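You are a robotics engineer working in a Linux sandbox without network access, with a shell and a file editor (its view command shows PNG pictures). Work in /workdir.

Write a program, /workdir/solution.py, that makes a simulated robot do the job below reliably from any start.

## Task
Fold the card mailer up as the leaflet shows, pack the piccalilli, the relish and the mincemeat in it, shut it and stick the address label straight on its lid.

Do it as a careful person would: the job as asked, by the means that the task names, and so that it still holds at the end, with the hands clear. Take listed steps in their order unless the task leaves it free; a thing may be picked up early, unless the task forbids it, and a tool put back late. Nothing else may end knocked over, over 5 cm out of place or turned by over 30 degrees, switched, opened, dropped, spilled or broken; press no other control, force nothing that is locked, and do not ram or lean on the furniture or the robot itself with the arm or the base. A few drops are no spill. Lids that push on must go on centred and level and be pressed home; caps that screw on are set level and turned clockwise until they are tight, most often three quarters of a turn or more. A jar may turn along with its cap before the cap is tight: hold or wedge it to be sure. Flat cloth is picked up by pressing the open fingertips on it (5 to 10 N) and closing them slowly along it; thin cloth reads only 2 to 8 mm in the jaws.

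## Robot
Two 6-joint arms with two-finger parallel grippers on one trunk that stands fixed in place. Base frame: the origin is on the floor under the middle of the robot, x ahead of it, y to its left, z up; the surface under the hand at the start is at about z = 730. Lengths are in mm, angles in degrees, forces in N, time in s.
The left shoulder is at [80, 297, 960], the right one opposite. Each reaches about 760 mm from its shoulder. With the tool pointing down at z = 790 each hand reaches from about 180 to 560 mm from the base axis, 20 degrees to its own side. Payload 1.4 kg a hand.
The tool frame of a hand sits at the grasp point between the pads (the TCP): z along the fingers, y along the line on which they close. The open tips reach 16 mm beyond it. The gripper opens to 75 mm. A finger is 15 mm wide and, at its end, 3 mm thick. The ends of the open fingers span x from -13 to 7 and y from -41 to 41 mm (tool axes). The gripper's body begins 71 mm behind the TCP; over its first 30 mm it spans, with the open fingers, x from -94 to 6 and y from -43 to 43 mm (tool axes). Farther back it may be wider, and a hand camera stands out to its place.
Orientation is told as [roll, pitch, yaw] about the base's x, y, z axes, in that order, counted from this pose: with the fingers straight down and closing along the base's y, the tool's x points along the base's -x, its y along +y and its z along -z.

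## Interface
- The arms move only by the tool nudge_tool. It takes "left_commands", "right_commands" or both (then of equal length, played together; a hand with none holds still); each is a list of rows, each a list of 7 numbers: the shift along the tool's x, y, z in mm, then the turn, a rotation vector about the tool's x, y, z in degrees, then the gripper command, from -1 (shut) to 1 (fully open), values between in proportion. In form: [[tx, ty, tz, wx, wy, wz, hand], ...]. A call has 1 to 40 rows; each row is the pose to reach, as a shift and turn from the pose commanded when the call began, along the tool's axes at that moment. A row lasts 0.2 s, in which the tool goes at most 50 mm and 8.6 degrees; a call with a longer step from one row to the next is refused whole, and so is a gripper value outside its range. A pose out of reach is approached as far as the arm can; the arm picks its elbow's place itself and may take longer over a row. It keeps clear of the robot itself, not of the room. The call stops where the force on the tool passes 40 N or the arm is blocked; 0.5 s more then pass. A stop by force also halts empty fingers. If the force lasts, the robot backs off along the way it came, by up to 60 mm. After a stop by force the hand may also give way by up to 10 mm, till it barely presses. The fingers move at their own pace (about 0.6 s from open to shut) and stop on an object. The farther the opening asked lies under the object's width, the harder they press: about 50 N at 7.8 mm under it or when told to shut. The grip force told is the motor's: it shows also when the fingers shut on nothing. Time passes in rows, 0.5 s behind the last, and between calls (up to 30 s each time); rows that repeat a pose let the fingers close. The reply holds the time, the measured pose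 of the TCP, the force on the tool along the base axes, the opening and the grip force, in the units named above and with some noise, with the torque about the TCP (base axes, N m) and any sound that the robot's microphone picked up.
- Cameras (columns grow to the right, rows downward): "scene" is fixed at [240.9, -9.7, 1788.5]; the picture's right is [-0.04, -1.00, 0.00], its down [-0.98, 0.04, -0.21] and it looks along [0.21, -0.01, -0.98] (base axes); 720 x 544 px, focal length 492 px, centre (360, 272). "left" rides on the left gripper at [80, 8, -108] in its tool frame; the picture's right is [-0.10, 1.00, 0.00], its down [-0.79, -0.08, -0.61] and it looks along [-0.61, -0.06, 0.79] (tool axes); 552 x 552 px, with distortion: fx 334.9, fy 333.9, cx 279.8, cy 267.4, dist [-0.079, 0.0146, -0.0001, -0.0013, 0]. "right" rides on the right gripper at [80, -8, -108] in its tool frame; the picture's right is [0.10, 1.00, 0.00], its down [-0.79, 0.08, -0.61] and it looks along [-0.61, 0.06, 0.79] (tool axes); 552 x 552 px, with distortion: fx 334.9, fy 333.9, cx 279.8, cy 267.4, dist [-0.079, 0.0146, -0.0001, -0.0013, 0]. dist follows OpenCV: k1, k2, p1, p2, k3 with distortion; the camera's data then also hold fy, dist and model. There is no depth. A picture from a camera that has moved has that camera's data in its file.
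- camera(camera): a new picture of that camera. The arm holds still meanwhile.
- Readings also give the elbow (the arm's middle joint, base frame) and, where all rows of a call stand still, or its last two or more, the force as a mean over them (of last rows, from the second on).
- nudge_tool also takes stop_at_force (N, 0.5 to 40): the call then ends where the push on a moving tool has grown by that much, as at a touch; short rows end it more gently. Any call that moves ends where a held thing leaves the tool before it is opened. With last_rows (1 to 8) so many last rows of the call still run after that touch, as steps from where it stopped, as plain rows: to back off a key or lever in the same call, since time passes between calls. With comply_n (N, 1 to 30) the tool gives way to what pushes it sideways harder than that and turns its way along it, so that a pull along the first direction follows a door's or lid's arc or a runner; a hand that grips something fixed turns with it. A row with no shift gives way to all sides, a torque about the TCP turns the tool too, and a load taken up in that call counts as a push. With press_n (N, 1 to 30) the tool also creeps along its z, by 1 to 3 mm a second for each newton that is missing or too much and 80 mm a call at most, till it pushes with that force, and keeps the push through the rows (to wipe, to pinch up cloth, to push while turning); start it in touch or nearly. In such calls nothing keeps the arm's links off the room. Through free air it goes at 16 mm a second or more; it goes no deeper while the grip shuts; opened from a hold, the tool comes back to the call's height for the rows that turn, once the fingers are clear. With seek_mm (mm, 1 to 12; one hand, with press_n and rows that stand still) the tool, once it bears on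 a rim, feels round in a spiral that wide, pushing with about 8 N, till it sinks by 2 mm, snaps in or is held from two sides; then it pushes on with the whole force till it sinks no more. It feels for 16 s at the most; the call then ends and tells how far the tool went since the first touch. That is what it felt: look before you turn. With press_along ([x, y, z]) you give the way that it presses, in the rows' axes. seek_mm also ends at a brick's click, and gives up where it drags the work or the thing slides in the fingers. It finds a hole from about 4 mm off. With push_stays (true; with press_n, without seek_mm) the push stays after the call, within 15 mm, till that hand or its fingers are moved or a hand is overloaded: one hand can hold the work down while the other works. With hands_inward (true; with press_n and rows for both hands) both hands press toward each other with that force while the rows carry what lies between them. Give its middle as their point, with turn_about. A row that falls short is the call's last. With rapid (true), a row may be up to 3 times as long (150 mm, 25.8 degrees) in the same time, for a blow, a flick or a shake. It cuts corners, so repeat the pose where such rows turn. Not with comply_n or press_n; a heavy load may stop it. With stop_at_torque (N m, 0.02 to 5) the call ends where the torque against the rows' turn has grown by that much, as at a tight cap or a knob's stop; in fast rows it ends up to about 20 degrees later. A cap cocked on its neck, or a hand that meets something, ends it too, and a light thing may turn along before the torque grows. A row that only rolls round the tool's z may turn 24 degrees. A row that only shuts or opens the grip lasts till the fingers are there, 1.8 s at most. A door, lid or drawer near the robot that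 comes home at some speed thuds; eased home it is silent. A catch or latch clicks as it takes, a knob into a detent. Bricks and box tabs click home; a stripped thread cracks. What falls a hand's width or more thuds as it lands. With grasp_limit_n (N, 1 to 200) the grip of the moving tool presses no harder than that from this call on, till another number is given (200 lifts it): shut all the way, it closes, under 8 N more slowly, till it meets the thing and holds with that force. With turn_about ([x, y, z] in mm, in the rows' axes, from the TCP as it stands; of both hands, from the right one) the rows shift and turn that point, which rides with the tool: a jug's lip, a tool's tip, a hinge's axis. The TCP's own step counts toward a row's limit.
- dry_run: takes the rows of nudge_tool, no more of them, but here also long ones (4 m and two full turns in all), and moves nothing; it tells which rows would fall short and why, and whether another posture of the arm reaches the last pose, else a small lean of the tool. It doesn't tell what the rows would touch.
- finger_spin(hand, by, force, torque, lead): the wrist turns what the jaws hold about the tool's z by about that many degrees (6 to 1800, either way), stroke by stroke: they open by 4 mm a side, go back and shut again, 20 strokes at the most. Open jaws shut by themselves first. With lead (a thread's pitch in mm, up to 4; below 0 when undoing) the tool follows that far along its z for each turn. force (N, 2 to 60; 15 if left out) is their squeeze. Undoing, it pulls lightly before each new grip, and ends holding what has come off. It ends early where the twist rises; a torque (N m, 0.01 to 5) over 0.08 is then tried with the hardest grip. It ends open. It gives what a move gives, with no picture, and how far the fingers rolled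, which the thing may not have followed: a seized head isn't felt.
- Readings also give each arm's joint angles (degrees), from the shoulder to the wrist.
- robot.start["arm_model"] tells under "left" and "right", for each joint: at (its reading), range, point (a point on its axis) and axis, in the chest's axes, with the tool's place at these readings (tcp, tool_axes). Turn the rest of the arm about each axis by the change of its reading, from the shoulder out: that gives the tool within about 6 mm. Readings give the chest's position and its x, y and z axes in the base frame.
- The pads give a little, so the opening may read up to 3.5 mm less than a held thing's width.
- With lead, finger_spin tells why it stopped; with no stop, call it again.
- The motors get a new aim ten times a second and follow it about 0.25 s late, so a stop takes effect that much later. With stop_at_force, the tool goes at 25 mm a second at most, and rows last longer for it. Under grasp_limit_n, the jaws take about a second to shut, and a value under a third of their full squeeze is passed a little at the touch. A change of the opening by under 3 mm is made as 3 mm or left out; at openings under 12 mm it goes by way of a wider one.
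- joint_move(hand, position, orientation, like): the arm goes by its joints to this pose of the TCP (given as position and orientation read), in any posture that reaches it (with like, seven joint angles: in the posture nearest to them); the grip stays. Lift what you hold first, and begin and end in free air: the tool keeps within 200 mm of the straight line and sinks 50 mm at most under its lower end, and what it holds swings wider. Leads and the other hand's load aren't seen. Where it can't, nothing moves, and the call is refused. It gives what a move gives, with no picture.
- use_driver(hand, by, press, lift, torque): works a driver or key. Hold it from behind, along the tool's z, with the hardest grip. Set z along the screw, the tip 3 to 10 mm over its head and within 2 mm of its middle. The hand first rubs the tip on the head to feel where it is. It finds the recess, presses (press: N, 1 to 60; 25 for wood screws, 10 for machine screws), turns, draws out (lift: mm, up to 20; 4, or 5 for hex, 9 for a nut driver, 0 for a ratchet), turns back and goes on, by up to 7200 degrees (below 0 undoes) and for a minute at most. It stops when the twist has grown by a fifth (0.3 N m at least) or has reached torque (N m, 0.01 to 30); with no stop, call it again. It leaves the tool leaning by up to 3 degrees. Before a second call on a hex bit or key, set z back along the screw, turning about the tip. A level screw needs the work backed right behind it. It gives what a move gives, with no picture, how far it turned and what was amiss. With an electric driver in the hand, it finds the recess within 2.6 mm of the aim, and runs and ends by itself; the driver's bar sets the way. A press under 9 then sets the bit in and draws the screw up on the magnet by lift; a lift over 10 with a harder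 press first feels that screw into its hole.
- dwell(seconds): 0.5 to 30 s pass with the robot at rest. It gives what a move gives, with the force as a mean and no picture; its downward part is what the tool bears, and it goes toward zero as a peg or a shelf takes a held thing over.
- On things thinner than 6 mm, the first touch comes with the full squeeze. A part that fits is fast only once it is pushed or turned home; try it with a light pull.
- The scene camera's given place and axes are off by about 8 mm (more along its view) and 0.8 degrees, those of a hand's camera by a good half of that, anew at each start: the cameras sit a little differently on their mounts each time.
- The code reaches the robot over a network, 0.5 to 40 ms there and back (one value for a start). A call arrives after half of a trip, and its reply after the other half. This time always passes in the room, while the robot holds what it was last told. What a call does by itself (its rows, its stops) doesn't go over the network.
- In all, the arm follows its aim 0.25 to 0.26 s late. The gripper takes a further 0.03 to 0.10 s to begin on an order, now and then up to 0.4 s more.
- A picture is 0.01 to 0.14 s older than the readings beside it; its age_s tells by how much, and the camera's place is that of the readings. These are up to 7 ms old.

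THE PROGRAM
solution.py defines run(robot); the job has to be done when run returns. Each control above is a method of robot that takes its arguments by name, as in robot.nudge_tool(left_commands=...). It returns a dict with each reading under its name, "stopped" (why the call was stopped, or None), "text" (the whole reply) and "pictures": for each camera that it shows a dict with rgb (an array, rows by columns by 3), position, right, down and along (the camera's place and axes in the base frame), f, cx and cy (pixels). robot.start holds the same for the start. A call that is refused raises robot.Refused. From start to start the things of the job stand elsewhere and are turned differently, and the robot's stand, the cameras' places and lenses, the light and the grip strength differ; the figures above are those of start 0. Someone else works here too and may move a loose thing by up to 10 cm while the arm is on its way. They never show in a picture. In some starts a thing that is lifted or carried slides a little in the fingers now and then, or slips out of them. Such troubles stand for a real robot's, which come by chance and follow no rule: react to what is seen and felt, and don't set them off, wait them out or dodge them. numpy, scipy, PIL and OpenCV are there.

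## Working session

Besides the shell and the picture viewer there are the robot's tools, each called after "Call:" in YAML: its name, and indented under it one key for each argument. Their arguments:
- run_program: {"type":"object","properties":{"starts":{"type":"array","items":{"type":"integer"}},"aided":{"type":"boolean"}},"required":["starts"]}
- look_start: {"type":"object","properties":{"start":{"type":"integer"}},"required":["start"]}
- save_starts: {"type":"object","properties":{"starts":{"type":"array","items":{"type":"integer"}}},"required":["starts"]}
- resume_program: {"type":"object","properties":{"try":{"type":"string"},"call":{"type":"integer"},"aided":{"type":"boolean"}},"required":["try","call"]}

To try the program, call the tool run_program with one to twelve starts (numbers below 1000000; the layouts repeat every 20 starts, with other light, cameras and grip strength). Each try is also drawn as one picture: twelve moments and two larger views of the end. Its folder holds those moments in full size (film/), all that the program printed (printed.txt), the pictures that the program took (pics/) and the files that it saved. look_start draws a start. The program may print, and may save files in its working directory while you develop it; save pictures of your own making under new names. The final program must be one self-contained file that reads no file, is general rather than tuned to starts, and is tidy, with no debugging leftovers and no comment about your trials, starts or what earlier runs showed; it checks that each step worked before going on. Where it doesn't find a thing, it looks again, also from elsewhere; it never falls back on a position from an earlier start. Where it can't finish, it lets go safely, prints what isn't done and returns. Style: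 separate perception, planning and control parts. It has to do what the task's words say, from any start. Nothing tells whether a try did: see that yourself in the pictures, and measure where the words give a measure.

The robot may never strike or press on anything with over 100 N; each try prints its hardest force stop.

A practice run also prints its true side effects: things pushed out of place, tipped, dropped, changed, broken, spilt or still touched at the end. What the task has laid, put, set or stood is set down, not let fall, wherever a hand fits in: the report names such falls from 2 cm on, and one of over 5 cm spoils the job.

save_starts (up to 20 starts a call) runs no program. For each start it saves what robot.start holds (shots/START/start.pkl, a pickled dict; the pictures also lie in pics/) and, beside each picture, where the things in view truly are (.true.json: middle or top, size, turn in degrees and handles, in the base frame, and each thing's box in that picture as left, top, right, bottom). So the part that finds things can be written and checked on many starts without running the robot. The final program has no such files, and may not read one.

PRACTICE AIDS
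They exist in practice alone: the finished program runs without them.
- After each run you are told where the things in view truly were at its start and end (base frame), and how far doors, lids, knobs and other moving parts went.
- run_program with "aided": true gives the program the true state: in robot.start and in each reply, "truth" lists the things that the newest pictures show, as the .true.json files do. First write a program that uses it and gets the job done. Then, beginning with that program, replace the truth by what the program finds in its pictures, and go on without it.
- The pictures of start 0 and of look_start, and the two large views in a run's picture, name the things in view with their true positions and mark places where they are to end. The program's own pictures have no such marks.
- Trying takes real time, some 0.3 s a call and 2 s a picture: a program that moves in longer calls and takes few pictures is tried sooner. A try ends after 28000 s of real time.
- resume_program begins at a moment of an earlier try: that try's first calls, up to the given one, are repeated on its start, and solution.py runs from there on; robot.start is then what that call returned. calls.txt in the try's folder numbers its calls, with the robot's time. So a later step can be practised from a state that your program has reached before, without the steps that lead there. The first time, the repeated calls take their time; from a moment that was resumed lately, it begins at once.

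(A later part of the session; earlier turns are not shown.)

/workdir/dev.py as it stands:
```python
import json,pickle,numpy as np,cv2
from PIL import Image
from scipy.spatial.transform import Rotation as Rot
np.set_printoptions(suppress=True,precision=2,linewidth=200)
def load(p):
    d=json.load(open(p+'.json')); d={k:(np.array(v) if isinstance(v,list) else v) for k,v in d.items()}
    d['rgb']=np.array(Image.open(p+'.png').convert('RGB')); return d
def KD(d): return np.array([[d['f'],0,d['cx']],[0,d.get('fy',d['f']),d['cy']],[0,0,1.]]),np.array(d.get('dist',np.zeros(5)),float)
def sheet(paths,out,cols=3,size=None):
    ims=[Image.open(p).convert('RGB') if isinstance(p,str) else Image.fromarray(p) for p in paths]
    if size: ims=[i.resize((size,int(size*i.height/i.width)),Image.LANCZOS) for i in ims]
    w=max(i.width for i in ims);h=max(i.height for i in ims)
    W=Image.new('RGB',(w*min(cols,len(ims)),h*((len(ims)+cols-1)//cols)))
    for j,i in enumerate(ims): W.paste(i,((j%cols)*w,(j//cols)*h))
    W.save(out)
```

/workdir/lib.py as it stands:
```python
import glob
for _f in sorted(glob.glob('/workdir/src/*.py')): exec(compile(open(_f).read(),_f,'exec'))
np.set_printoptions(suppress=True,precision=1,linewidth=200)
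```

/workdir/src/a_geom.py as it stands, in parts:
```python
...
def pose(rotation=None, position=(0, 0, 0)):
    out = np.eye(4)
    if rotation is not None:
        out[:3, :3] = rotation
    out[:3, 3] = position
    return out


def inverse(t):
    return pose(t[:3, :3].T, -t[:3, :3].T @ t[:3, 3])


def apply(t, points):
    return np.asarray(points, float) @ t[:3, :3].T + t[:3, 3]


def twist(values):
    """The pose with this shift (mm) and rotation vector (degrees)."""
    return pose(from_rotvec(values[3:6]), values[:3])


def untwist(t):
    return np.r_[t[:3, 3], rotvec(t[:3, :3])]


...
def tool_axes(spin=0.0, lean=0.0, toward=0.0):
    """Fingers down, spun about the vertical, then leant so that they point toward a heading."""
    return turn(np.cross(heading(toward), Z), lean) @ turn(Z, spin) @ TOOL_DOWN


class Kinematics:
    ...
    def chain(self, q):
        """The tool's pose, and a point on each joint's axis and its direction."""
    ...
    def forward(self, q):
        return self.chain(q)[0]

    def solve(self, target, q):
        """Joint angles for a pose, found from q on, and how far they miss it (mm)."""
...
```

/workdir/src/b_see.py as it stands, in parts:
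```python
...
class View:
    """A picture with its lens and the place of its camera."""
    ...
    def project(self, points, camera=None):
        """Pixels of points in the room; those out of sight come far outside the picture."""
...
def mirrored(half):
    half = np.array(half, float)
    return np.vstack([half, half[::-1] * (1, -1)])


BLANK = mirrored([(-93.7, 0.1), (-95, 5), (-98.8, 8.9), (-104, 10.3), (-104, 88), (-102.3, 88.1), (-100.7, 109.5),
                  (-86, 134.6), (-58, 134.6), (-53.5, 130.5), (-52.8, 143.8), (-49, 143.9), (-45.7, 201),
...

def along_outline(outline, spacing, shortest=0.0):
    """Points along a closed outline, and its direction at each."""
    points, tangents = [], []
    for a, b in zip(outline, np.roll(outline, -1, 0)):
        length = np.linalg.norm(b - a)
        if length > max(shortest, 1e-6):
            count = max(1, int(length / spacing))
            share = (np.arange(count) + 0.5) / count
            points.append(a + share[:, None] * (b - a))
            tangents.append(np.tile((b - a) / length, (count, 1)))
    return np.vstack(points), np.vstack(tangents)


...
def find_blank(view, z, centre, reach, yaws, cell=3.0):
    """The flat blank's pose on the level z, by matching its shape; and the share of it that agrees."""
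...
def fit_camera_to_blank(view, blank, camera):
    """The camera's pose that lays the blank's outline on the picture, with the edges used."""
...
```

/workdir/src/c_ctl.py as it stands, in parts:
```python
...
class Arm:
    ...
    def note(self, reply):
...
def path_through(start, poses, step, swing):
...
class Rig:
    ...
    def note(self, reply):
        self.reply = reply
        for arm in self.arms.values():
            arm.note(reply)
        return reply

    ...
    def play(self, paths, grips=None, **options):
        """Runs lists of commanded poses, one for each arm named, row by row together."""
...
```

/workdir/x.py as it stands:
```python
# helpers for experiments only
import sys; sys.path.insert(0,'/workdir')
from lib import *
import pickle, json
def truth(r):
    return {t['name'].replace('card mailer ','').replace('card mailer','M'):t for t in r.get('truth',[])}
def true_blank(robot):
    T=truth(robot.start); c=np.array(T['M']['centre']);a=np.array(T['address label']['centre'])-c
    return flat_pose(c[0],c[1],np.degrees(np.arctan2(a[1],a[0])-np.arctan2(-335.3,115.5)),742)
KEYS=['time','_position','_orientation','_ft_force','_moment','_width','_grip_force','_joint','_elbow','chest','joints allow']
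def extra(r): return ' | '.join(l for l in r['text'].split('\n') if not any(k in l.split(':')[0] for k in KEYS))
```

```bash
cd /workdir; cat > t.py <<'E'
from dev import *
from lib import *
out={}
for run in ['004_start2','004_start18']:
    c=pickle.load(open(f'runs/{run}/cal.pkl','rb')); B=c['B']
    for h in HANDS:
        arm=Arm(h,c['start']); q0=arm.q; L=[]
        for d in c['data']:
            if d['hand']!=h: continue
            qt,_=arm.kin.solve(d['told'],d['q']); qr,_=arm.kin.solve(d['read'],d['q'])
            v=View(d['pic']); b,sc=find_blank(v,742,B[:2,3],70,np.arange(-10,10.1,2))
            r=fit_camera_to_blank(v,B,B@inverse(b)@v.given)
            mount=inverse(d['read'])@v.given
            if r:
                e=untwist(inverse(d['read'])@r[0]@inverse(mount))
                L.append(dict(q=d['q'],read=d['read'],mount=mount,cam=r[0],pts=r[1],pix=r[2],nor=r[3],view=v,qt=qt,dq=d['q']-q0))
                if run=='004_start2': print(h[0],np.sign(d['q']-q0).astype(int),qt-d['q'],f'{sc:.2f}',e,len(r[1]),f'{np.std(r[4]):.2f}')
            q0=d['q']
        out[run,h]=(arm.kin,L,B)
pickle.dump(out,open('cal_all.pkl','wb'))
E
python3 t.py
```

```text
l [ 1 -1  1 -1  1  1] [ 0.2  0.8  0.9 -1.4  0.9  1.3] 0.65 [ 3.5  3.   1.1 -0.7  0.3 -0.5] 188 0.21
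l [ 1  1 -1  1  1 -1] [ 0.3  0.6 -1.   0.7  1.1 -2.3] 0.56 [ 6.5 -1.9  4.7 -0.1  0.7 -0.9] 153 0.31
l [-1 -1  1 -1 -1  1] [ 0.3 -0.9  0.7 -1.7  1.3  2.9] 0.54 [ 2.3  3.9  1.4 -0.9  0.1  0.1] 179 0.17
l [-1  1 -1  1 -1 -1] [ 0.2  1.4 -1.2  1.9  1.1 -2.4] 0.57 [ 5.1  1.3  3.8 -0.2  0.2 -1.4] 136 0.25
l [ 1 -1  1 -1 -1 -1] [-0.3 -1.   0.8 -1.6 -1.1 -2.9] 0.57 [ 4.1 -4.4  1.   0.   0.9 -0.6] 168 0.28
l [ 1  1 -1  1  1  1] [-0.4  1.2 -1.2  1.8 -0.3  2.6] 0.56 [ 6.   0.1  3.7 -0.5  0.5 -0.1] 154 0.25
l [ 1 -1  1 -1  1 -1] [ 0.3 -1.3  0.8 -2.7  1.  -2.9] 0.46 [ 8.4 -6.2  3.1  0.1  1.2 -0.4] 106 0.26
l [-1  1 -1  1 -1 -1] [-0.1  2.2 -2.4  4.9 -1.8 -0.7] 0.53 [ 5.4 -1.3  3.7 -1.1  0.5 -0.9] 125 0.45
l [-1  1 -1  1 -1  1] [-0.4  1.9 -2.1  1.  -1.   2.3] 0.52 [ 5.8 -1.3  3.6 -0.4  0.6 -0.4] 115 0.55
l [ 1 -1  1 -1  1  1] [ 0.2 -1.6  0.4 -2.   2.9  0.5] 0.34 [ 5.1 -2.6  5.1  0.8  1.4  0.6] 93 0.17
l [-1 -1  1 -1 -1  1] [-0.4 -1.1  0.7 -1.2 -0.7  2.5] 0.63 [ 5.   2.3  2.3 -0.9  0.1  0. ] 182 0.18
l [-1  1 -1  1 -1 -1] [-0.4  1.8 -2.3  4.1 -0.8 -1.8] 0.49 [ 3.4 -0.5  2.4 -0.2 -0.2 -1.1] 127 0.32
l [-1 -1  1 -1 -1 -1] [-0.3 -1.3  0.5 -1.1 -1.1 -2.1] 0.57 [ 5.4  2.3  3.2 -1.1  0.5 -0.9] 150 0.25
l [-1 -1  1 -1 -1 -1] [-0.4 -1.3  0.8 -1.3 -1.6 -3.1] 0.50 [ 5.7 -4.5  0.  -0.   0.8 -1. ] 153 0.34
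l [ 1  1 -1  1  1  1] [ 0.4  1.2 -1.2  2.3  1.   3.3] 0.35 [ 3.4  5.1  3.  -0.5  0.4  0.1] 93 0.27
l [-1  1 -1  1 -1  1] [-0.2  0.2 -0.7  1.6 -2.4  1.2] 0.56 [ 3.1  0.4  3.6 -0.5 -0.5 -0.4] 141 0.21
l [-1  1 -1  1  1 -1] [ 0.1  1.1 -0.9 -0.1  0.7 -1.1] 0.55 [ 4.8  2.1  2.  -0.6  0.5 -1. ] 150 0.30
l [ 1 -1  1 -1 -1 -1] [ 0.3 -1.7  0.7 -0.7 -0.7 -2.6] 0.45 [ 7.5 -3.1  3.5 -0.2  1.1 -1.5] 97 0.41
l [-1  1 -1  1 -1  1] [-0.2  0.2  1.3 -1.7 -1.2  2.7] 0.43 [ 5.1  4.3  1.  -0.5  0.2 -0.1] 100 0.44
l [ 1 -1  1 -1  1  1] [ 0.2 -1.2  0.4 -0.8  1.2  2.8] 0.53 [ 1.8  2.2  1.5 -0.6  0.2 -0.6] 112 0.27
l [-1  1 -1  1 -1 -1] [-0.3 -1.6  0.8 -0.2 -0.1 -2.8] 0.62 [ 5.5 -3.1  3.4 -0.3  0.4 -1. ] 168 0.36
l [ 1 -1  1 -1  1  1] [ 0.2  1.3 -0.7 -0.8  4.   2.3] 0.37 [ 8.2 -5.3  4.3 -0.2  0.6  0.5] 97 0.25
r [ 1  1 -1  1  1  1] [ 0.2  1.8 -2.   2.6  1.3  0.7] 0.29 [ 1.6 -2.4  4.9 -1.1  1.4  2.4] 104 0.31
r [-1 -1  1 -1 -1 -1] [-0.4 -1.7  1.2 -2.  -1.2 -3.1] 0.45 [ 4.8  5.7  2.9 -1.  -1.3  1.9] 107 0.46
r [-1  1 -1  1 -1 -1] [-0.5  1.8 -2.3  2.3 -1.3 -2.1] 0.44 [ 0.1  4.4 -1.7  1.6 -1.3  1.9] 129 0.40
r [ 1  1 -1  1  1  1] [ 0.3  1.5 -1.5  2.7  1.   3.3] 0.32 [ 4.2 -0.5  6.1 -0.4  1.9  2.2] 123 0.37
r [-1 -1  1 -1 -1  1] [-0.5 -1.4  0.8 -1.6 -2.1  1.2] 0.59 [-0.9 -3.8 -2.1  0.2  1.4  1.5] 158 0.25
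r [ 1 -1  1 -1 -1 -1] [-0.3 -1.1  0.6 -1.6 -1.3 -2.7] 0.34 [ 1.2  2.3 -4.  -0.6 -1.2  1.6] 113 0.19
r [-1 -1  1 -1 -1  1] [-0.5 -1.2  0.7 -1.3  0.6  2.4] 0.32 [ 0.5 -1.5 -9.7 -0.6  1.7  0.7] 118 0.25
r [ 1  1 -1  1  1  1] [ 0.4  1.7 -1.7  5.3  1.1  1.3] 0.55 [-3.   1.9 -4.  -1.   1.6  1.8] 146 0.32
r [ 1  1  1 -1  1 -1] [ 0.2  1.   0.8 -2.6  2.3 -1.4] 0.34 [ 0.2 -6.5 -0.8 -0.   2.4  1.9] 92 0.35
r [-1 -1 -1  1 -1  1] [ 0.2 -1.  -1.3  2.8 -1.9  2. ] 0.54 [-2.5 -1.3  1.1  0.8  1.6  2. ] 148 0.27
r [-1 -1  1 -1 -1 -1] [-0.4  1.  -0.4  1.  -1.3 -2.1] 0.25 [ 0.2  3.3 -5.2  0.4 -1.7  1.4] 90 0.13
r [ 1  1 -1  1  1  1] [-0.4  1.2 -1.3  2.  -1.1  2.5] 0.40 [ 0.7 -3.3 -1.1 -0.1  1.7  1.4] 108 0.36
r [-1  1 -1  1 -1 -1] [-0.3  1.8 -2.1  2.4 -1.8 -2.6] 0.34 [-0.  -3.4 -3.4 -1.   1.   2.1] 88 0.48
r [ 1 -1  1 -1  1 -1] [ 0.5 -1.5  0.8 -2.2  2.7 -1. ] 0.31 [ 6.7 -2.   2.2 -1.2  1.6  2. ] 96 0.21
r [-1 -1  1 -1 -1  1] [-0.3 -0.6 -0.8 -1.1 -2.2  1.6] 0.27 [ 0.7 -5.4 -4.9 -0.9  1.2  1.3] 84 0.41
r [ 1  1 -1  1  1 -1] [ 0.3  1.5 -1.3  1.2  1.1 -2.5] 0.35 [ 3.1  0.8  3.6 -0.8 -1.7  2.3] 102 0.22
r [-1 -1  1 -1  1  1] [-0.6 -1.6  0.8 -1.5  0.7  2.4] 0.31 [ 1.1 -4.6 -3.9 -0.4  1.8  1.3] 90 0.42
r [ 1  1 -1  1  1 -1] [ 0.2 -1.6  0.7 -1.   1.2 -1.6] 0.30 [ 3.3  8.4  7.8 -1.3 -1.3  2.1] 85 0.30
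r [-1 -1  1 -1 -1  1] [-0.6 -1.3  1.  -2.  -1.5  1.9] 0.52 [ 2.1 -3.  -5.1 -1.1  0.8  1.3] 163 0.28
r [-1  1 -1  1 -1 -1] [-0.5  1.1 -1.4  1.6  0.9 -2.8] 0.36 [-0.9  3.9 -3.4  1.8 -1.7  1.8] 133 0.35
r [ 1  1 -1  1  1  1] [ 0.4  1.3 -1.5  1.9  1.5  2.5] 0.53 [ 5.7  0.8  0.2 -1.  -1.3  2. ] 137 0.39
r [-1  1 -1  1  1  1] [-0.2  0.9  0.3 -0.9 -0.9  2.7] 0.45 [-2.4 -3.  -1.8  0.3  1.7  1.7] 120 0.28
```

```bash
cd /workdir; cat > t.py <<'E'
from dev import *
from lib import *
out=pickle.load(open('cal_all.pkl','rb'))
def torques(kin,q,com=(-44,0,-90)):
    t,P,A=kin.chain(q); c=apply(t,com)
    ms=[(0.8,c,6),(0.4,P[4],4),(1.0,(P[2]+P[3])/2,3),(1.4,(P[1]+P[2])/2,2)]
    return np.array([sum(A[j]@np.cross(p-P[j],-9.81*m*Z)/1000 for m,p,n in ms if j<n) for j in range(6)])
for key,(kin,L,B) in out.items():
    for d in L:
        d['q2']=kin.solve(d['read'],d['q'])[0]; d['tau']=torques(kin,d['q2']); d['dir']=np.tanh((d['qt']-d['q2'])/0.3)
    def model(x,d):
        q=d['q2']+x[6:12]+x[12:18]*np.tanh(d['tau']/0.05)+x[18:24]*d['tau']+x[24:30]*d['dir']
        return kin.forward(q)@d['mount']@twist(x[:6])
    def res(x):
        Bx=B@twist(np.r_[x[30:32],0,0,0,x[32]])
        r=[np.sum((d['view'].project(apply(Bx@inverse(B),d['pts'][::3]),model(x,d))-d['pix'][::3])*d['nor'][::3],1) for d in L]
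        return np.r_[np.concatenate(r),x[:3]/4,x[3:30]/1,x[30:]/.5]
    s=least_squares(res,np.zeros(33),loss='soft_l1',f_scale=1); x=s.x
    np.set_printoptions(precision=2)
    print(key,'rms',np.std(s.fun)); print(' mount',x[:6],'B',x[30:]); print(' off',x[6:12],'\n back',x[12:18],'\n comp',x[18:24],'\n dir',x[24:30])
    E=np.array([untwist(inverse(model(x,d)@inverse(d['mount']))@d['cam']@inverse(d['mount'])) for d in L]); print(' sd',E.std(0))
    if key==('004_start2','right'):
        for d,e in zip(L,E): print(d['tau'][3:],e)
E
python3 t.py
```

```text
('004_start2', 'left') rms 1.2543913102022743
 mount [-3.08 -1.64 -2.78  0.37  0.64 -0.06] B [ 0.1  -0.08 -0.36]
 off [-0.58 -0.05  0.2   0.16 -0.34 -0.74] 
 back [-0.   -0.05  0.2  -0.61  0.09 -0.09] 
 comp [-0.    0.03  0.05 -0.   -0.05 -0.  ] 
 dir [-0.31 -0.09 -0.08 -0.22 -0.26 -0.37]
 sd [1.61 0.88 0.53 0.27 0.49 0.3 ]
('004_start2', 'right') rms 1.5076247405013072
 mount [ 3.6   2.23 -1.74  0.08 -0.98  0.13] B [-0.01  0.12 -1.03]
 off [-1.71 -0.81  0.87 -1.02 -2.48  0.48] 
 back [ 0.   -0.81  0.87  0.01  0.13 -0.79] 
 comp [ 0.    0.11 -0.01  0.09  0.11 -0.03] 
 dir [-0.22 -0.06  0.03 -0.09 -0.16 -0.21]
 sd [2.22 1.53 1.07 0.41 0.49 0.22]
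[ 0.1  -0.24 -0.  ] [ 1.89  1.12  0.44  0.06 -0.95 -0.33]
[ 0.4 -0.2 -0. ] [-1.78 -0.36  0.26  0.32 -0.23 -0.87]
[ 0.31  0.11 -0.  ] [-3.64 -2.07  0.22 -0.12  0.48 -0.91]
[-0.04 -0.34 -0.  ] [ 1.91  1.81  0.55  0.25 -1.08 -0.3 ]
[0.37 0.01 0.  ] [ 1.43 -0.35  0.28  0.22 -0.58 -0.95]
[ 0.92  0.1  -0.  ] [-3.04 -4.31  1.7  -1.17  0.16 -1.04]
[1.06 0.18 0.  ] [-1.19 -0.18  0.01 -0.09  0.59 -1.18]
[0.46 0.08 0.  ] [ 3.1   2.71  0.97 -0.74 -0.38 -1.  ]
[ 0.41 -0.21 -0.  ] [ 2.24 -1.5  -1.12 -0.47 -0.17 -1.19]
[ 0.29 -0.1  -0.  ] [ 3.52 -0.38  1.25 -0.06 -0.76 -0.78]
[ 0.92  0.2  -0.  ] [-2.03 -2.27  2.97 -1.12 -0.41 -0.95]
[ 0.34 -0.19 -0.  ] [ 2.54 -0.21 -0.85 -0.34 -0.61 -1.04]
[0.28 0.02 0.  ] [ 1.63  0.67 -1.53  0.06 -0.2  -0.77]
[ 0.36 -0.29 -0.  ] [ 0.22  1.01 -0.47 -0.01 -0.35 -1.  ]
[0.61 0.   0.  ] [ 0.12 -0.33 -1.28 -0.23 -0.09 -1.13]
[ 0.21 -0.02 -0.  ] [-4.62 -0.81  1.56 -0.22  0.54 -0.99]
[ 0.55 -0.06  0.  ] [ 1.12  0.06 -1.12 -0.27 -0.42 -1.09]
[ 0.07 -0.3   0.  ] [-1.77 -1.13  1.05  0.44  0.69 -0.81]
[0.71 0.09 0.  ] [-0.51 -0.26 -0.33 -0.23  0.24 -1.05]
[ 0.32  0.24 -0.  ] [-1.59 -1.66  0.55 -0.42  0.21 -0.82]
[ 0.5  -0.02 -0.  ] [-0.47  2.15  0.7   0.16 -0.14 -0.88]
[ 0.21 -0.03 -0.  ] [ 1.84 -0.23  0.32 -0.22 -0.71 -0.81]
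('004_start18', 'left') rms 2.493106721753887
 mount [ 7.19 -5.84 16.04 -0.34 -2.72  3.77] B [ 1.05 -3.43 -1.88]
 off [ 1.82 -0.38  0.45 -1.62  1.71 -0.08] 
 back [ 0.   -0.38  0.45 -1.61  0.13 -0.08] 
 comp [ 0.    0.02 -0.02 -0.03  0.12 -0.  ] 
 dir [-0.25 -0.08 -0.07 -0.08 -0.19 -0.3 ]
 sd [14.22  5.03  7.57  0.64  1.08  0.65]
('004_start18', 'right') rms 1.0422927565362206
 mount [-7.19  1.58  0.58  0.17  2.98 -3.59] B [8.98 0.41 0.28]
 off [-0.39 -0.94  0.68 -4.41 -2.41  0.71] 
 back [-0.   -0.94  0.68  0.08  0.06  0.09] 
 comp [0.   0.14 0.   0.35 0.83 0.  ] 
 dir [-0.17  0.04  0.03 -0.07 -0.15 -0.31]
 sd [5.59 5.55 1.88 0.26 0.4  0.18]
```

```bash
cd /workdir; cat > solution.py <<'E'
import sys; sys.path.insert(0,'/workdir')
from x import *
def run(robot):
    rig=Rig(robot); rng=np.random.default_rng(1); data=[]
    cen={rig.left:pose(tool_axes(-20,15,-20),(350,250,880)),rig.right:pose(tool_axes(20,15,20),(330,-230,900))}
    rig.play({a:path_through(a.told,[cen[a]],30,7) for a in cen})
    qc={a:a.kin.solve(cen[a],a.q)[0] for a in cen}
    for n in range(40):
        amp=[6,6,6,3][n%4]
        qt={a:qc[a]+rng.uniform(-1,1,6)*amp*vec(1,1,1,2,2,2) for a in cen}
        q0={a:a.kin.solve(a.told,a.q)[0] for a in cen}; r0={a:a.q for a in cen}
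        rig.play({a:[a.kin.forward(q0[a]+(qt[a]-q0[a])*min(1,(i+1)/6)) for i in range(6)] for a in cen})
        q1={a:a.q for a in cen}
        rig.note(robot.dwell(seconds=0.5)); q2={a:a.q for a in cen}
        rig.note(robot.dwell(seconds=2))
        for a in cen: data.append((a.hand,q0[a],r0[a],qt[a],q1[a],q2[a],a.q,a.force,rig.reply[a.hand+'_moment']))
    pickle.dump(data,open('fr.pkl','wb'))
E
cat > t.py <<'E'
from dev import *
import glob,sys
for f in sorted(glob.glob('runs/005*/fr.pkl')):
  D=pickle.load(open(f,'rb'))
  for h in ['left','right']:
    A=np.array([d[1:7] for d in D if d[0]==h]); q0,r0,qt,q1,q2,q3=A.transpose(1,0,2)
    print(f,h)
    for j in range(6):
        mv=q3[:,j]-r0[:,j]; s=''
        for m in (mv>1,mv<-1):
            s+=' | '+' '.join(f'{(qt-q)[m,j].mean():5.2f}±{(qt-q)[m,j].std():.2f}' for q in (q1,q2,q3))
        print(j,s)
E
```

```text
(no output)
```

Call:
run_program:
  starts: [2,18]

```text
start 2: the program ran to its end; ended at 214 s after 121 calls; force stops 0; side effects: none; picture: runs/005_start2/film.png
truly, at the start (base frame, mm): card mailer middle [347.0, -30.0, 740.0], turned -90.0 degrees; piccalilli middle [340.0, 287.0, 758.0], turned 177.0 degrees; card mailer inside top [351.0, -30.0, 742.0], turned -90.0 degrees; relish middle [282.0, 208.0, 758.0], turned -91.0 degrees; mincemeat middle [600.0, 274.0, 758.0], turned -96.0 degrees; address label middle [461.0, -365.0, 814.0], turned -90.0 degrees; card mailer left inner wall middle [348.0, 147.0, 740.0], turned to -0.0 degrees (shut 90.0, open 0.0); card mailer right outer wall middle [346.0, -147.0, 740.0], turned to 0.0 degrees (shut 90.0, open 0.0); card mailer right front ear middle [270.0, -139.0, 740.0], turned to -0.0 degrees (shut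 90.0, open 0.0); card mailer front wall middle [269.0, -29.0, 740.0], turned to 0.0 degrees (shut 90.0, open 0.0); card mailer right wall top middle [346.0, -177.0, 740.0], turned to -0.0 degrees (shut 90.0, open 0.0); card mailer left wall top middle [348.0, 118.0, 740.0], turned to -0.0 degrees (shut 90.0, open 0.0); card mailer right inner wall middle [346.0, -206.0, 740.0], turned to -0.0 degrees (shut 90.0, open 0.0); card mailer right back ear middle [423.0, -140.0, 740.0], turned to 0.0 degrees (shut 90.0, open 0.0); card mailer left outer wall middle [347.0, 88.0, 740.0], turned to 0.0 degrees (shut 90.0, open 0.0); card mailer back wall middle [425.0, -30.0, 740.0], turned to -0.0 degrees (shut 90.0, open 0.0)
truly, at the end (base frame, mm): card mailer middle [347.0, -30.0, 740.0], turned -90.0 degrees; piccalilli middle [340.0, 287.0, 758.0], turned 177.0 degrees; card mailer inside top [351.0, -30.0, 742.0], turned -90.0 degrees; relish middle [282.0, 208.0, 758.0], turned -91.0 degrees; mincemeat middle [600.0, 274.0, 758.0], turned -96.0 degrees; address label middle [461.0, -365.0, 814.0], turned -90.0 degrees; card mailer right inner wall middle [346.0, -206.0, 740.0], turned to -0.0 degrees (shut 90.0, open 0.0); card mailer right wall top middle [346.0, -177.0, 740.0], turned to -0.0 degrees (shut 90.0, open 0.0); card mailer right outer wall middle [346.0, -147.0, 740.0], turned to 0.0 degrees (shut 90.0, open 0.0); card mailer left inner wall middle [348.0, 147.0, 740.0], turned to -0.0 degrees (shut 90.0, open 0.0); card mailer right front ear middle [270.0, -139.0, 740.0], turned to -0.0 degrees (shut 90.0, open 0.0); card mailer left wall top middle [348.0, 118.0, 740.0], turned to -0.0 degrees (shut 90.0, open 0.0); card mailer right back ear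 middle [423.0, -140.0, 740.0], turned to 0.0 degrees (shut 90.0, open 0.0); card mailer left outer wall middle [347.0, 88.0, 740.0], turned to 0.0 degrees (shut 90.0, open 0.0); card mailer left back ear middle [424.0, 80.0, 740.0], turned to 0.0 degrees (shut 90.0, open 0.0); card mailer left front ear middle [271.0, 81.0, 740.0], turned to -0.0 degrees (shut 90.0, open 0.0)
truly, parts that move: card mailer left inner wall turns from 90 (shut) to 0 (open) degrees: -0 at the start, -0 to -0 on the way, -0 at the end; card mailer right outer wall turns from 90 (shut) to 0 (open) degrees: 0 at the start, 0 to 0 on the way, 0 at the end; card mailer right front ear turns from 90 (shut) to 0 (open) degrees: -0 at the start, -0 to -0 on the way, -0 at the end; card mailer front wall turns from 90 (shut) to 0 (open) degrees: 0 at the start, 0 to 0 on the way, 0 at the end; card mailer right wall top turns from 90 (shut) to 0 (open) degrees: -0 at the start, -0 to -0 on the way, -0 at the end; card mailer left wall top turns from 90 (shut) to 0 (open) degrees: -0 at the start, -0 to -0 on the way, -0 at the end; card mailer right inner wall turns from 90 (shut) to 0 (open) degrees: -0 at the start, -0 to -0 on the way, -0 at the end; card mailer right back ear turns from 90 (shut) to 0 (open) degrees: 0 at the start, 0 to 0 on the way, 0 at the end

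start 18: the program ran to its end; ended at 215 s after 121 calls; force stops 0; side effects: none; picture: runs/005_start18/film.png
truly, at the start (base frame, mm): card mailer middle [342.0, -103.0, 740.0], turned -91.0 degrees; piccalilli middle [247.0, 82.0, 758.0], turned -139.0 degrees; card mailer inside top [346.0, -103.0, 742.0], turned -91.0 degrees; relish middle [355.0, 170.0, 758.0], turned 42.0 degrees; mincemeat middle [577.0, 227.0, 758.0], turned 164.0 degrees; address label middle [454.0, -439.0, 814.0], turned -91.0 degrees; card mailer right front ear middle [264.0, -212.0, 740.0], turned to -0.0 degrees (shut 90.0, open 0.0); card mailer front wall middle [264.0, -102.0, 740.0], turned to 0.0 degrees (shut 90.0, open 0.0); card mailer right outer wall middle [341.0, -220.0, 740.0], turned to 0.0 degrees (shut 90.0, open 0.0); card mailer right wall top middle [340.0, -250.0, 740.0], turned to -0.0 degrees (shut 90.0, open 0.0); card mailer right inner wall middle [340.0, -279.0, 740.0], turned to -0.0 degrees (shut 90.0, open 0.0); card mailer right back ear middle [417.0, -213.0, 740.0], turned to 0.0 degrees (shut 90.0, open 0.0); card mailer back wall middle [420.0, -104.0, 740.0], turned to -0.0 degrees (shut 90.0, open 0.0); parcel project board middle [409.0, -104.0, 734.0], turned -91.0 degrees; card mailer left front ear middle [266.0, 8.0, 740.0], turned to -0.0 degrees (shut 90.0, open 0.0); card mailer left outer wall middle [343.0, 15.0, 740.0], turned to 0.0 degrees (shut 90.0, open 0.0)
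truly, at the end (base frame, mm): card mailer middle [342.0, -103.0, 740.0], turned -91.0 degrees; piccalilli middle [247.0, 82.0, 758.0], turned -139.0 degrees; card mailer inside top [346.0, -103.0, 742.0], turned -91.0 degrees; relish middle [355.0, 170.0, 758.0], turned 42.0 degrees; address label middle [454.0, -439.0, 814.0], turned -91.0 degrees; card mailer right outer wall middle [341.0, -220.0, 740.0], turned to 0.0 degrees (shut 90.0, open 0.0); card mailer right wall top middle [340.0, -250.0, 740.0], turned to -0.0 degrees (shut 90.0, open 0.0); card mailer right inner wall middle [340.0, -279.0, 740.0], turned to -0.0 degrees (shut 90.0, open 0.0); card mailer right front ear middle [264.0, -212.0, 740.0], turned to -0.0 degrees (shut 90.0, open 0.0); card mailer right back ear middle [417.0, -213.0, 740.0], turned to 0.0 degrees (shut 90.0, open 0.0); card mailer front wall middle [264.0, -102.0, 740.0], turned to 0.0 degrees (shut 90.0, open 0.0); parcel project board middle [409.0, -104.0, 734.0], turned -91.0 degrees; card mailer back wall middle [420.0, -104.0, 740.0], turned to -0.0 degrees (shut 90.0, open 0.0); card mailer left inner wall middle [344.0, 74.0, 740.0], turned to -0.0 degrees (shut 90.0, open 0.0); card mailer right lid wing middle [496.0, -203.0, 740.0], turned to 0.0 degrees (shut 90.0, open 0.0); card mailer left wall top middle [344.0, 45.0, 740.0], turned to -0.0 degrees (shut 90.0, open 0.0)
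truly, parts that move: card mailer right front ear turns from 90 (shut) to 0 (open) degrees: -0 at the start, -0 to -0 on the way, -0 at the end; card mailer front wall turns from 90 (shut) to 0 (open) degrees: 0 at the start, 0 to 0 on the way, 0 at the end; card mailer right outer wall turns from 90 (shut) to 0 (open) degrees: 0 at the start, 0 to 0 on the way, 0 at the end; card mailer right wall top turns from 90 (shut) to 0 (open) degrees: -0 at the start, -0 to -0 on the way, -0 at the end; card mailer right inner wall turns from 90 (shut) to 0 (open) degrees: -0 at the start, -0 to -0 on the way, -0 at the end; card mailer right back ear turns from 90 (shut) to 0 (open) degrees: 0 at the start, 0 to 0 on the way, 0 at the end; card mailer back wall turns from 90 (shut) to 0 (open) degrees: -0 at the start, -0 to -0 on the way, -0 at the end; card mailer left front ear turns from 90 (shut) to 0 (open) degrees: -0 at the start, -0 to -0 on the way, -0 at the end
```

```bash
cd /workdir; python3 t.py
```

```text
runs/005_start18/fr.pkl left
0  |  0.50±0.14  0.45±0.13  0.45±0.13 | -0.43±0.12 -0.40±0.12 -0.40±0.12
1  |  0.95±0.16  0.89±0.15  0.89±0.15 | -1.00±0.16 -0.94±0.13 -0.94±0.13
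2  |  0.69±0.21  0.59±0.21  0.59±0.21 | -1.24±0.16 -1.19±0.18 -1.19±0.18
3  |  1.18±0.19  0.75±0.19  0.75±0.19 | -1.28±0.38 -0.85±0.27 -0.85±0.27
4  |  0.95±0.27  0.59±0.14  0.58±0.13 | -0.96±0.24 -0.66±0.12 -0.66±0.13
5  |  0.99±0.32  0.53±0.16  0.53±0.16 | -0.97±0.31 -0.48±0.15 -0.48±0.15
runs/005_start18/fr.pkl right
0  |  0.34±0.09  0.30±0.10  0.30±0.11 | -0.41±0.12 -0.37±0.13 -0.37±0.13
1  |  0.82±0.13  0.78±0.15  0.78±0.15 | -0.99±0.16 -0.94±0.17 -0.94±0.17
2  |  0.91±0.18  0.84±0.22  0.84±0.22 | -1.00±0.18 -0.98±0.17 -0.98±0.17
3  |  0.72±0.19  0.49±0.16  0.49±0.16 | -1.26±0.20 -0.83±0.23 -0.83±0.23
4  |  1.04±0.31  0.67±0.16  0.67±0.16 | -1.16±0.22 -0.79±0.10 -0.78±0.11
5  |  1.02±0.26  0.66±0.16  0.66±0.16 | -1.05±0.24 -0.62±0.10 -0.62±0.10
runs/005_start2/fr.pkl left
0  |  0.42±0.19  0.39±0.16  0.39±0.16 | -0.27±0.11 -0.25±0.12 -0.25±0.12
1  |  0.86±0.19  0.80±0.17  0.80±0.17 | -0.96±0.15 -0.92±0.14 -0.92±0.14
2  |  0.64±0.21  0.57±0.21  0.57±0.21 | -1.18±0.17 -1.11±0.18 -1.11±0.18
3  |  1.12±0.22  0.78±0.20  0.78±0.20 | -1.10±0.28 -0.71±0.22 -0.71±0.22
4  |  1.09±0.31  0.75±0.12  0.75±0.12 | -0.95±0.21 -0.70±0.13 -0.69±0.14
5  |  1.05±0.29  0.68±0.16  0.68±0.16 | -0.97±0.27 -0.49±0.13 -0.49±0.13
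runs/005_start2/fr.pkl right
0  |  0.41±0.15  0.37±0.15  0.37±0.15 | -0.43±0.12 -0.38±0.13 -0.38±0.13
1  |  0.84±0.20  0.82±0.20  0.82±0.20 | -0.94±0.14 -0.90±0.14 -0.90±0.14
2  |  0.80±0.18  0.67±0.18  0.67±0.18 | -1.20±0.28 -1.14±0.24 -1.13±0.25
3  |  0.93±0.22  0.70±0.16  0.70±0.16 | -1.26±0.32 -0.91±0.20 -0.91±0.20
4  |  1.04±0.24  0.69±0.16  0.68±0.16 | -1.10±0.25 -0.79±0.09 -0.79±0.09
5  |  0.85±0.30  0.47±0.14  0.47±0.14 | -0.85±0.39 -0.47±0.27 -0.47±0.27
```

```bash
cd /workdir; cat > t.py <<'E'
from dev import *
from lib import *
out=pickle.load(open('cal_all.pkl','rb'))
def torques(kin,q,com=(-44,0,-90)):
    t,P,A=kin.chain(q); c=apply(t,com)
    ms=[(0.8,c,6),(0.4,P[4],4),(1.0,(P[2]+P[3])/2,3),(1.4,(P[1]+P[2])/2,2)]
    return np.array([sum(A[j]@np.cross(p-P[j],-9.81*m*Z)/1000 for m,p,n in ms if j<n) for j in range(6)])
np.set_printoptions(precision=2)
for key,(kin,L,B) in out.items():
    for d in L:
        d['q2']=kin.solve(d['read'],d['q'])[0]; d['tau']=torques(kin,d['q2']); d['dir']=np.tanh((d['qt']-d['q2'])/0.3)
        f=lambda x:np.sum((d['view'].project(d['pts'],d['cam']@twist(x))-d['pix'])*d['nor'],1)
        J=np.array([(f(e*1e-2)-f(-e*1e-2))/2e-2 for e in np.eye(6)]).T
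        C=np.linalg.inv(J.T@J/len(J)*15/0.3**2)+np.diag([.3,.3,.3,.05,.05,.05])**2
        d['W']=np.linalg.cholesky(np.linalg.inv(C)).T
    for name,use in [('off',[0,0,0,0]),('+dir',[0,0,1,0]),('+comp',[0,1,1,0]),('+play',[1,1,1,0]),('+geo',[1,1,1,1])]:
        def model(x,d):
            q=d['q2']+x[6:12]+use[0]*x[12:18]*np.tanh(d['tau']/0.05)*[0,0,0,1,1,1]+use[1]*x[18:24]*d['tau']+use[2]*x[24:30]*d['dir']
            return twist(x[30:36]*use[3])@kin.forward(q)@d['mount']@twist(x[:6])
        def res(x):
            r=[d['W']@untwist(inverse(d['cam'])@model(x,d)) for d in L]
            return np.r_[np.concatenate(r),x[:3]/3,x[3:6]/.4,x[6:12]/1.5,x[12:30]/.4,x[30:33]/3,x[33:]/.5]
        s=least_squares(res,np.zeros(36)); s=least_squares(res,s.x,loss='soft_l1'); x=s.x
        E=np.array([untwist(inverse(model(x,d)@inverse(d['mount']))@d['cam']@inverse(d['mount'])) for d in L])
        print(key,name,'cost',round(s.cost),'mad',1.48*np.median(np.abs(E),0), 'max',np.abs(E).max().round(1))
        if name in('+play',): print('   mount',x[:6],' off',x[6:12],'\n   back',x[15:18],'comp',x[19:23],'dir',x[24:30])
        if name=='+geo': print('   ',x[30:])
E
python3 t.py
```

```text
('004_start2', 'left') off cost 321 mad [1.33 0.66 1.13 0.27 0.23 0.54] max 3.3
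('004_start2', 'left') +dir cost 191 mad [1.01 0.69 0.72 0.21 0.3  0.3 ] max 2.3
('004_start2', 'left') +comp cost 186 mad [1.08 0.67 0.88 0.18 0.25 0.3 ] max 2.1
('004_start2', 'left') +play cost 183 mad [1.06 0.73 0.93 0.15 0.26 0.3 ] max 2.2
   mount [-1.68 -2.62 -2.17  0.3   0.31  0.31]  off [-0.29 -0.2   1.22 -0.41  0.02  0.42] 
   back [-0.03  0.13 -0.01] comp [ 0.03 -0.14  0.32 -0.1 ] dir [-0.2  -0.08 -0.11 -0.21 -0.17 -0.36]
('004_start2', 'left') +geo cost 119 mad [0.54 0.64 0.76 0.15 0.15 0.16] max 1.9
    [13.84  0.04  0.64 -0.06 -1.14 -0.46]
('004_start2', 'right') off cost 298 mad [1.61 1.27 1.83 0.24 0.49 0.36] max 4.4
('004_start2', 'right') +dir cost 204 mad [1.56 0.65 1.47 0.29 0.43 0.15] max 4.6
('004_start2', 'right') +comp cost 178 mad [1.29 0.58 1.16 0.27 0.36 0.19] max 3.7
('004_start2', 'right') +play cost 176 mad [1.3  0.65 1.18 0.26 0.35 0.18] max 3.7
   mount [ 1.15  1.63 -1.5  -0.05 -0.39 -0.29]  off [-1.27 -1.77  1.75 -1.13 -2.14  0.64] 
   back [ 0.06  0.08 -0.05] comp [ 0.13 -0.02  0.23  0.05] dir [-0.21 -0.08 -0.01 -0.12 -0.16 -0.24]
('004_start2', 'right') +geo cost 121 mad [0.76 0.83 0.86 0.22 0.23 0.14] max 3.4
    [ 16.65 -10.69  -2.64  -0.36  -1.04   0.27]
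('004_start18', 'left') off cost 740 mad [2.76 1.5  1.44 0.4  0.5  0.75] max 64.3
('004_start18', 'left') +dir cost 667 mad [2.55 1.73 1.48 0.43 0.4  0.38] max 64.6
('004_start18', 'left') +comp cost 648 mad [2.47 1.3  1.25 0.56 0.4  0.41] max 64.8
('004_start18', 'left') +play cost 647 mad [2.4  1.26 1.23 0.58 0.42 0.4 ] max 64.9
   mount [-1.5  -5.83 13.9  -0.48  0.03  0.31]  off [ 1.95 -1.09  2.77 -3.21  2.38 -2.55] 
   back [-0.1   0.07  0.01] comp [ 0.03 -0.28 -0.46  0.76] dir [-0.13  0.03  0.05 -0.04 -0.05 -0.39]
('004_start18', 'left') +geo cost 462 mad [0.88 0.78 0.8  0.16 0.1  0.13] max 64.4
    [ 0.09 -4.52  0.41  0.12 -0.87 -0.08]
('004_start18', 'right') off cost 354 mad [2.42 1.69 1.72 0.33 0.51 0.49] max 6.5
('004_start18', 'right') +dir cost 292 mad [2.33 1.75 1.7  0.31 0.45 0.17] max 6.8
('004_start18', 'right') +comp cost 198 mad [1.7  1.26 0.66 0.38 0.34 0.18] max 6.8
('004_start18', 'right') +play cost 196 mad [1.79 1.23 0.66 0.34 0.3  0.17] max 6.9
   mount [ 2.38  2.89 -0.1   0.08  0.13 -0.26]  off [ 0.31 -4.43  3.33 -4.95 -2.33 -2.67] 
   back [-0.22  0.09  0.01] comp [0.31 0.06 0.73 1.83] dir [-0.09  0.01  0.01 -0.11 -0.03 -0.31]
('004_start18', 'right') +geo cost 107 mad [0.54 0.96 0.37 0.21 0.27 0.22] max 2.2
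    [-3.69  1.22  2.56 -0.01 -0.49 -0.47]
```

```bash
cd /workdir; cat > t.py <<'E'
from dev import *
from lib import *
import lib
out=pickle.load(open('cal_all.pkl','rb'))
np.set_printoptions(precision=2)
obs=[]
for key,(kin,L,B) in out.items():
    for d in L:
        if len(d['pts'])>110: obs.append((d['view'],inverse(B)@d['cam']))
for i in range(20):
    s=pickle.load(open(f'shots/{i}/start.pkl','rb'))
    for cam in ['scene','right']:
        v=View(s['pictures'][cam]); b,sc=find_blank(v,742,(360,-60),200,np.arange(-8,8.1,2))
        if sc>0.5:
            r=fit_camera_to_blank(v,np.eye(4),inverse(b)@v.given); obs.append((v,r[0]))
print(len(obs))
H=lib.BLANK[:len(lib.BLANK)//2].copy(); n=len(H)
for it in range(3):
    lib.BLANK=mirrored(H)
    O=lib.BLANK; A=np.zeros((2*n+3,2*n+3)); g=np.zeros(2*n+3); rs=[]
    for k,(v,cam) in enumerate(obs):
        cam,pts,pix,nor,r=fit_camera_to_blank(v,np.eye(4),cam); obs[k]=(v,cam); rs.append(r)
        # barycentric
        a=O; b=np.roll(O,-1,0); u=np.clip(((pts[:,None,:2]-a)*(b-a)).sum(-1)/((b-a)**2).sum(-1),0,1)
        dist=np.linalg.norm(a+u[...,None]*(b-a)-pts[:,None,:2],axis=-1); seg=dist.argmin(1); u=u[np.arange(len(u)),seg]
        f=lambda P,c:np.sum((v.project(P,c)-pix)*nor,1)
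        Jc=np.array([(f(pts,cam@twist(e*1e-2))-r)/1e-2 for e in np.eye(6)]).T
        Jp=np.array([(f(pts+e*1e-2,cam)-r)/1e-2 for e in np.eye(3)[:2]]).T
        J=np.zeros((len(r),2*n+3))
        for idx,w in ((seg,1-u),((seg+1)%(2*n),u)):
            m=idx>=n; j=np.where(m,2*n-1-idx,idx)
            np.add.at(J,(np.arange(len(r)),2*j),w*Jp[:,0]); np.add.at(J,(np.arange(len(r)),2*j+1),w*Jp[:,1]*np.where(m,-1,1))
        J[:,2*n]=1; J[:,2*n+1:]=nor*(v.dist[0]!=0)
        w=1/np.sqrt(1+(r/0.3)**2); J*=w[:,None]; Jc*=w[:,None]; rr=r*w
        Pm=lambda M:M-Jc@np.linalg.lstsq(Jc,M,rcond=None)[0]
        J=Pm(J); A+=J.T@J; g+=J.T@Pm(rr)
    A+=np.eye(2*n+3)*0.5
    for row,val in (({2*10+1:.5,2*19+1:.5},143.8),({2*10:1,2*19:1},0)):
        e=np.zeros(2*n+3)
        for kk,ww in row.items(): e[kk]=ww
        A+=1e4*np.outer(e,e); g+=1e4*e*(e[:2*n]@H.ravel()-val)
    dx=-np.linalg.solve(A,g); H=H+dx[:2*n].reshape(-1,2); print(np.std(np.concatenate(rs)),'bias',dx[2*n:])
print(np.c_[mirrored(H)[:n]].round(1).tolist())
E
python3 t.py
```

```text
89
0.27040728831862315 bias [ 0.12 -0.1  -0.11]
0.16514438676946722 bias [ 0.12 -0.04 -0.13]
0.16252999917078206 bias [ 0.13 -0.05 -0.11]
[[-93.7, 0.1], [-95.0, 5.0], [-98.8, 8.9], [-104.0, 10.3], [-104.0, 88.0], [-102.0, 88.1], [-100.5, 109.3], [-86.1, 134.3], [-58.3, 134.3], [-52.9, 130.1], [-52.7, 144.0], [-48.9, 143.9], [-45.7, 200.7], [-9.5, 200.7], [-9.0, 203.5], [9.0, 203.7], [9.5, 200.7], [45.8, 200.7], [48.8, 143.9], [52.7, 143.6], [52.9, 129.5], [58.8, 134.2], [86.2, 134.3], [100.5, 109.4], [102.0, 87.4], [108.1, 86.9], [111.4, 93.8], [117.3, 101.2], [126.4, 109.3], [137.3, 116.6], [148.5, 122.9], [181.4, 122.9], [196.4, 80.5], [202.0, 80.0], [202.0, 74.7], [227.9, 74.7], [235.8, 73.2], [243.1, 68.4], [248.1, 61.2], [249.7, 52.4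]]
```

```bash
cd /workdir; python3 - <<'E'
import re
s=open('src/b_see.py').read()
a=s.index('BLANK = mirrored'); b=s.index('def along_outline')
s=s[:a]+'''BLANK = mirrored([(-93.7, 0.1), (-95, 5), (-98.8, 8.9), (-104, 10.3), (-104, 88), (-102, 88.1), (-100.5, 109.3),
                  (-86.1, 134.3), (-58.3, 134.3), (-52.9, 130), (-52.7, 143.8), (-48.9, 143.9), (-45.7, 200.7),
                  (-9.5, 200.7), (-9, 203.6), (9, 203.6), (9.5, 200.7), (45.7, 200.7), (48.9, 143.9), (52.7, 143.8),
                  (52.9, 130), (58.3, 134.3), (86.1, 134.3), (100.5, 109.3), (102, 87.4), (108.1, 86.9),
                  (111.4, 93.8), (117.3, 101.2), (126.4, 109.3), (137.3, 116.6), (148.5, 122.9), (181.4, 122.9),
                  (196.4, 80.5), (202, 80), (202, 74.7), (227.9, 74.7), (235.8, 73.2), (243.1, 68.4),
                  (248.1, 61.2), (249.7, 52.4)])


'''+s[b:]
open('src/b_see.py','w').write(s)
E
cat > t.py <<'E'
from dev import *
from lib import *
out=pickle.load(open('cal_all.pkl','rb'))
def torques(kin,q,com=(-44,0,-90)):
    t,P,A=kin.chain(q); c=apply(t,com)
    ms=[(0.8,c,6),(0.4,P[4],4),(1.0,(P[2]+P[3])/2,3),(1.4,(P[1]+P[2])/2,2)]
    return np.array([sum(A[j]@np.cross(p-P[j],-9.81*m*Z)/1000 for m,p,n in ms if j<n) for j in range(6)])
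np.set_printoptions(precision=2)
for key,(kin,L,B) in out.items():
    for d in L:
        d['cam'],d['pts'],d['pix'],d['nor'],r=fit_camera_to_blank(d['view'],B,d['cam']); d['rms']=np.std(r)
        d['q2']=kin.solve(d['read'],d['q'])[0]; d['tau']=torques(kin,d['q2']); d['dir']=np.tanh((d['qt']-d['q2'])/0.3)
        f=lambda x:np.sum((d['view'].project(d['pts'],d['cam']@twist(x))-d['pix'])*d['nor'],1)
        J=np.array([(f(e*1e-2)-f(-e*1e-2))/2e-2 for e in np.eye(6)]).T
        C=np.linalg.inv(J.T@J/len(J)*15/0.2**2)+np.diag([.3,.3,.3,.05,.05,.05])**2
        d['W']=np.linalg.cholesky(np.linalg.inv(C)).T
    print([(len(d['pts']),round(float(d['rms']),1)) for d in L if d['rms']>0.3])
    L=[d for d in L if d['rms']<0.5]
    for name,use in [('off',[0,0,0,0]),('+dir',[0,0,1,0]),('+comp',[0,1,1,0]),('+play',[1,1,1,0]),('+geo',[1,1,1,1])]:
        def model(x,d):
            q=d['q2']+x[6:12]+use[0]*x[12:18]*np.tanh(d['tau']/0.05)*[0,0,0,1,1,1]+use[1]*x[18:24]*d['tau']+use[2]*x[24:30]*d['dir']
            return twist(x[30:36]*use[3])@kin.forward(q)@d['mount']@twist(x[:6])
        def res(x):
            r=[d['W']@untwist(inverse(d['cam'])@model(x,d)) for d in L]
            return np.r_[np.concatenate(r),x[:3]/3,x[3:6]/.4,x[6:12]/1.5,x[12:30]/.4,x[30:33]/3,x[33:]/.5]
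        s=least_squares(res,np.zeros(36)); s=least_squares(res,s.x,loss='soft_l1'); x=s.x
        E=np.array([untwist(inverse(model(x,d)@inverse(d['mount']))@d['cam']@inverse(d['mount'])) for d in L])
        print(key,name,'cost',round(s.cost),'mad',1.48*np.median(np.abs(E),0), 'max',np.abs(E).max().round(1))
        if name in('+comp',): print('   mount',x[:6],' off',x[6:12],'\n   comp',x[19:23],'dir',x[24:30])
        if name=='+geo': print('   ',x[30:])
E
python3 t.py
```

```text
[]
('004_start2', 'left') off cost 375 mad [1.22 0.83 1.17 0.28 0.19 0.54] max 3.9
('004_start2', 'left') +dir cost 226 mad [0.72 1.18 0.97 0.17 0.17 0.25] max 3.1
('004_start2', 'left') +comp cost 219 mad [0.65 0.99 0.98 0.18 0.15 0.24] max 2.7
   mount [-1.28 -2.15 -1.95  0.38  0.26  0.25]  off [-0.11 -0.02  2.04 -0.6   0.3   0.56] 
   comp [-0.01 -0.27  0.13  0.38] dir [-0.2  -0.1  -0.14 -0.23 -0.21 -0.35]
('004_start2', 'left') +play cost 217 mad [0.7  0.95 0.96 0.13 0.16 0.24] max 2.8
('004_start2', 'left') +geo cost 123 mad [0.46 0.22 0.36 0.08 0.06 0.14] max 1.7
    [18.19  1.39 -0.19  0.01 -1.34 -0.41]
[(107, 0.3)]
('004_start2', 'right') off cost 328 mad [1.23 1.2  0.91 0.23 0.43 0.34] max 4.2
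('004_start2', 'right') +dir cost 223 mad [1.16 1.05 1.26 0.16 0.2  0.17] max 3.5
('004_start2', 'right') +comp cost 193 mad [1.15 0.72 0.85 0.14 0.17 0.17] max 2.7
   mount [ 0.93  1.82 -1.42 -0.02 -0.34 -0.24]  off [-1.2  -1.87  1.91 -1.23 -1.98  0.72] 
   comp [ 0.14 -0.04  0.3   0.36] dir [-0.22 -0.06  0.   -0.12 -0.18 -0.25]
('004_start2', 'right') +play cost 191 mad [1.22 0.7  0.77 0.13 0.18 0.16] max 2.7
('004_start2', 'right') +geo cost 107 mad [0.35 0.52 0.35 0.1  0.08 0.11] max 2.3
    [19.86 -9.67 -2.69 -0.28 -1.26  0.28]
[(46, 0.8)]
('004_start18', 'left') off cost 486 mad [2.23 1.28 1.2  0.31 0.37 0.7 ] max 6.4
('004_start18', 'left') +dir cost 391 mad [2.12 1.29 1.28 0.35 0.32 0.34] max 6.3
('004_start18', 'left') +comp cost 374 mad [1.9  1.26 1.18 0.54 0.33 0.4 ] max 6.6
   mount [-1.72 -6.15 15.28 -0.43 -0.03  0.25]  off [ 2.1  -1.22  3.15 -3.3   2.65 -2.45] 
   comp [ 0.02 -0.33 -0.41  1.11] dir [-0.14  0.09  0.09 -0.01 -0.06 -0.41]
('004_start18', 'left') +play cost 373 mad [1.9  1.25 1.1  0.54 0.34 0.41] max 6.6
('004_start18', 'left') +geo cost 134 mad [0.63 0.54 0.45 0.1  0.07 0.13] max 3.5
    [ 0.99 -1.42  1.51  0.15 -1.   -0.2 ]
[(137, 0.3)]
('004_start18', 'right') off cost 407 mad [1.93 1.73 1.79 0.33 0.26 0.49] max 5.9
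('004_start18', 'right') +dir cost 342 mad [2.   1.68 1.94 0.37 0.22 0.21] max 6.2
('004_start18', 'right') +comp cost 242 mad [0.87 1.1  0.65 0.4  0.22 0.23] max 6.8
   mount [ 2.3   1.64  1.05  0.07  0.22 -0.18]  off [ 0.45 -4.63  3.85 -5.05 -2.02 -2.53] 
   comp [ 0.3  -0.07  0.9   1.95] dir [-0.12  0.01  0.02 -0.07 -0.07 -0.34]
('004_start18', 'right') +play cost 239 mad [0.95 1.16 0.56 0.43 0.21 0.22] max 6.9
('004_start18', 'right') +geo cost 94 mad [0.43 0.61 0.23 0.09 0.06 0.16] max 1.3
    [-2.85  0.48  0.5  -0.04 -0.61 -0.42]
```

```bash
cd /workdir; cat > t.py <<'E'
from dev import *
from lib import *
out=pickle.load(open('cal_all.pkl','rb'))
kin,L,B=out['004_start2','left']
ims=[L[0]['view'].rgb[190:330,225:345]]
s=pickle.load(open('shots/2/start.pkl','rb'))
v=View(s['pictures']['left']); m=inverse(Arm('left',s).read)@v.given; print(m.round(3))
for p in [(7,-37.5,16),(-13,-37.5,16),(0,-37.5,16),(0,37.5,16),(0,0,16),(0,0,0)]: print(p,v.project(vec(*p),m))
ims.append(v.rgb[190:330,140:260]); ims.append(v.rgb[190:330,315:435])
sheet([cv2.resize(i,None,fx=5,fy=5,interpolation=cv2.INTER_CUBIC) for i in ims],'v/a.png')
E
python3 t.py
```

```text
[[  -0.1   -0.8   -0.6   79.5]
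 [   1.    -0.1   -0.1    9.7]
 [   0.    -0.6    0.8 -108.3]
 [   0.     0.     0.     1. ]]
(7, -37.5, 16) [188.2 231.9]
(-13, -37.5, 16) [199.2 267.8]
(0, -37.5, 16) [192.2 245.1]
(0, 37.5, 16) [360.9 231.3]
(0, 0, 16) [275.3 238.2]
(0, 0, 0) [274.9 259.7]
```

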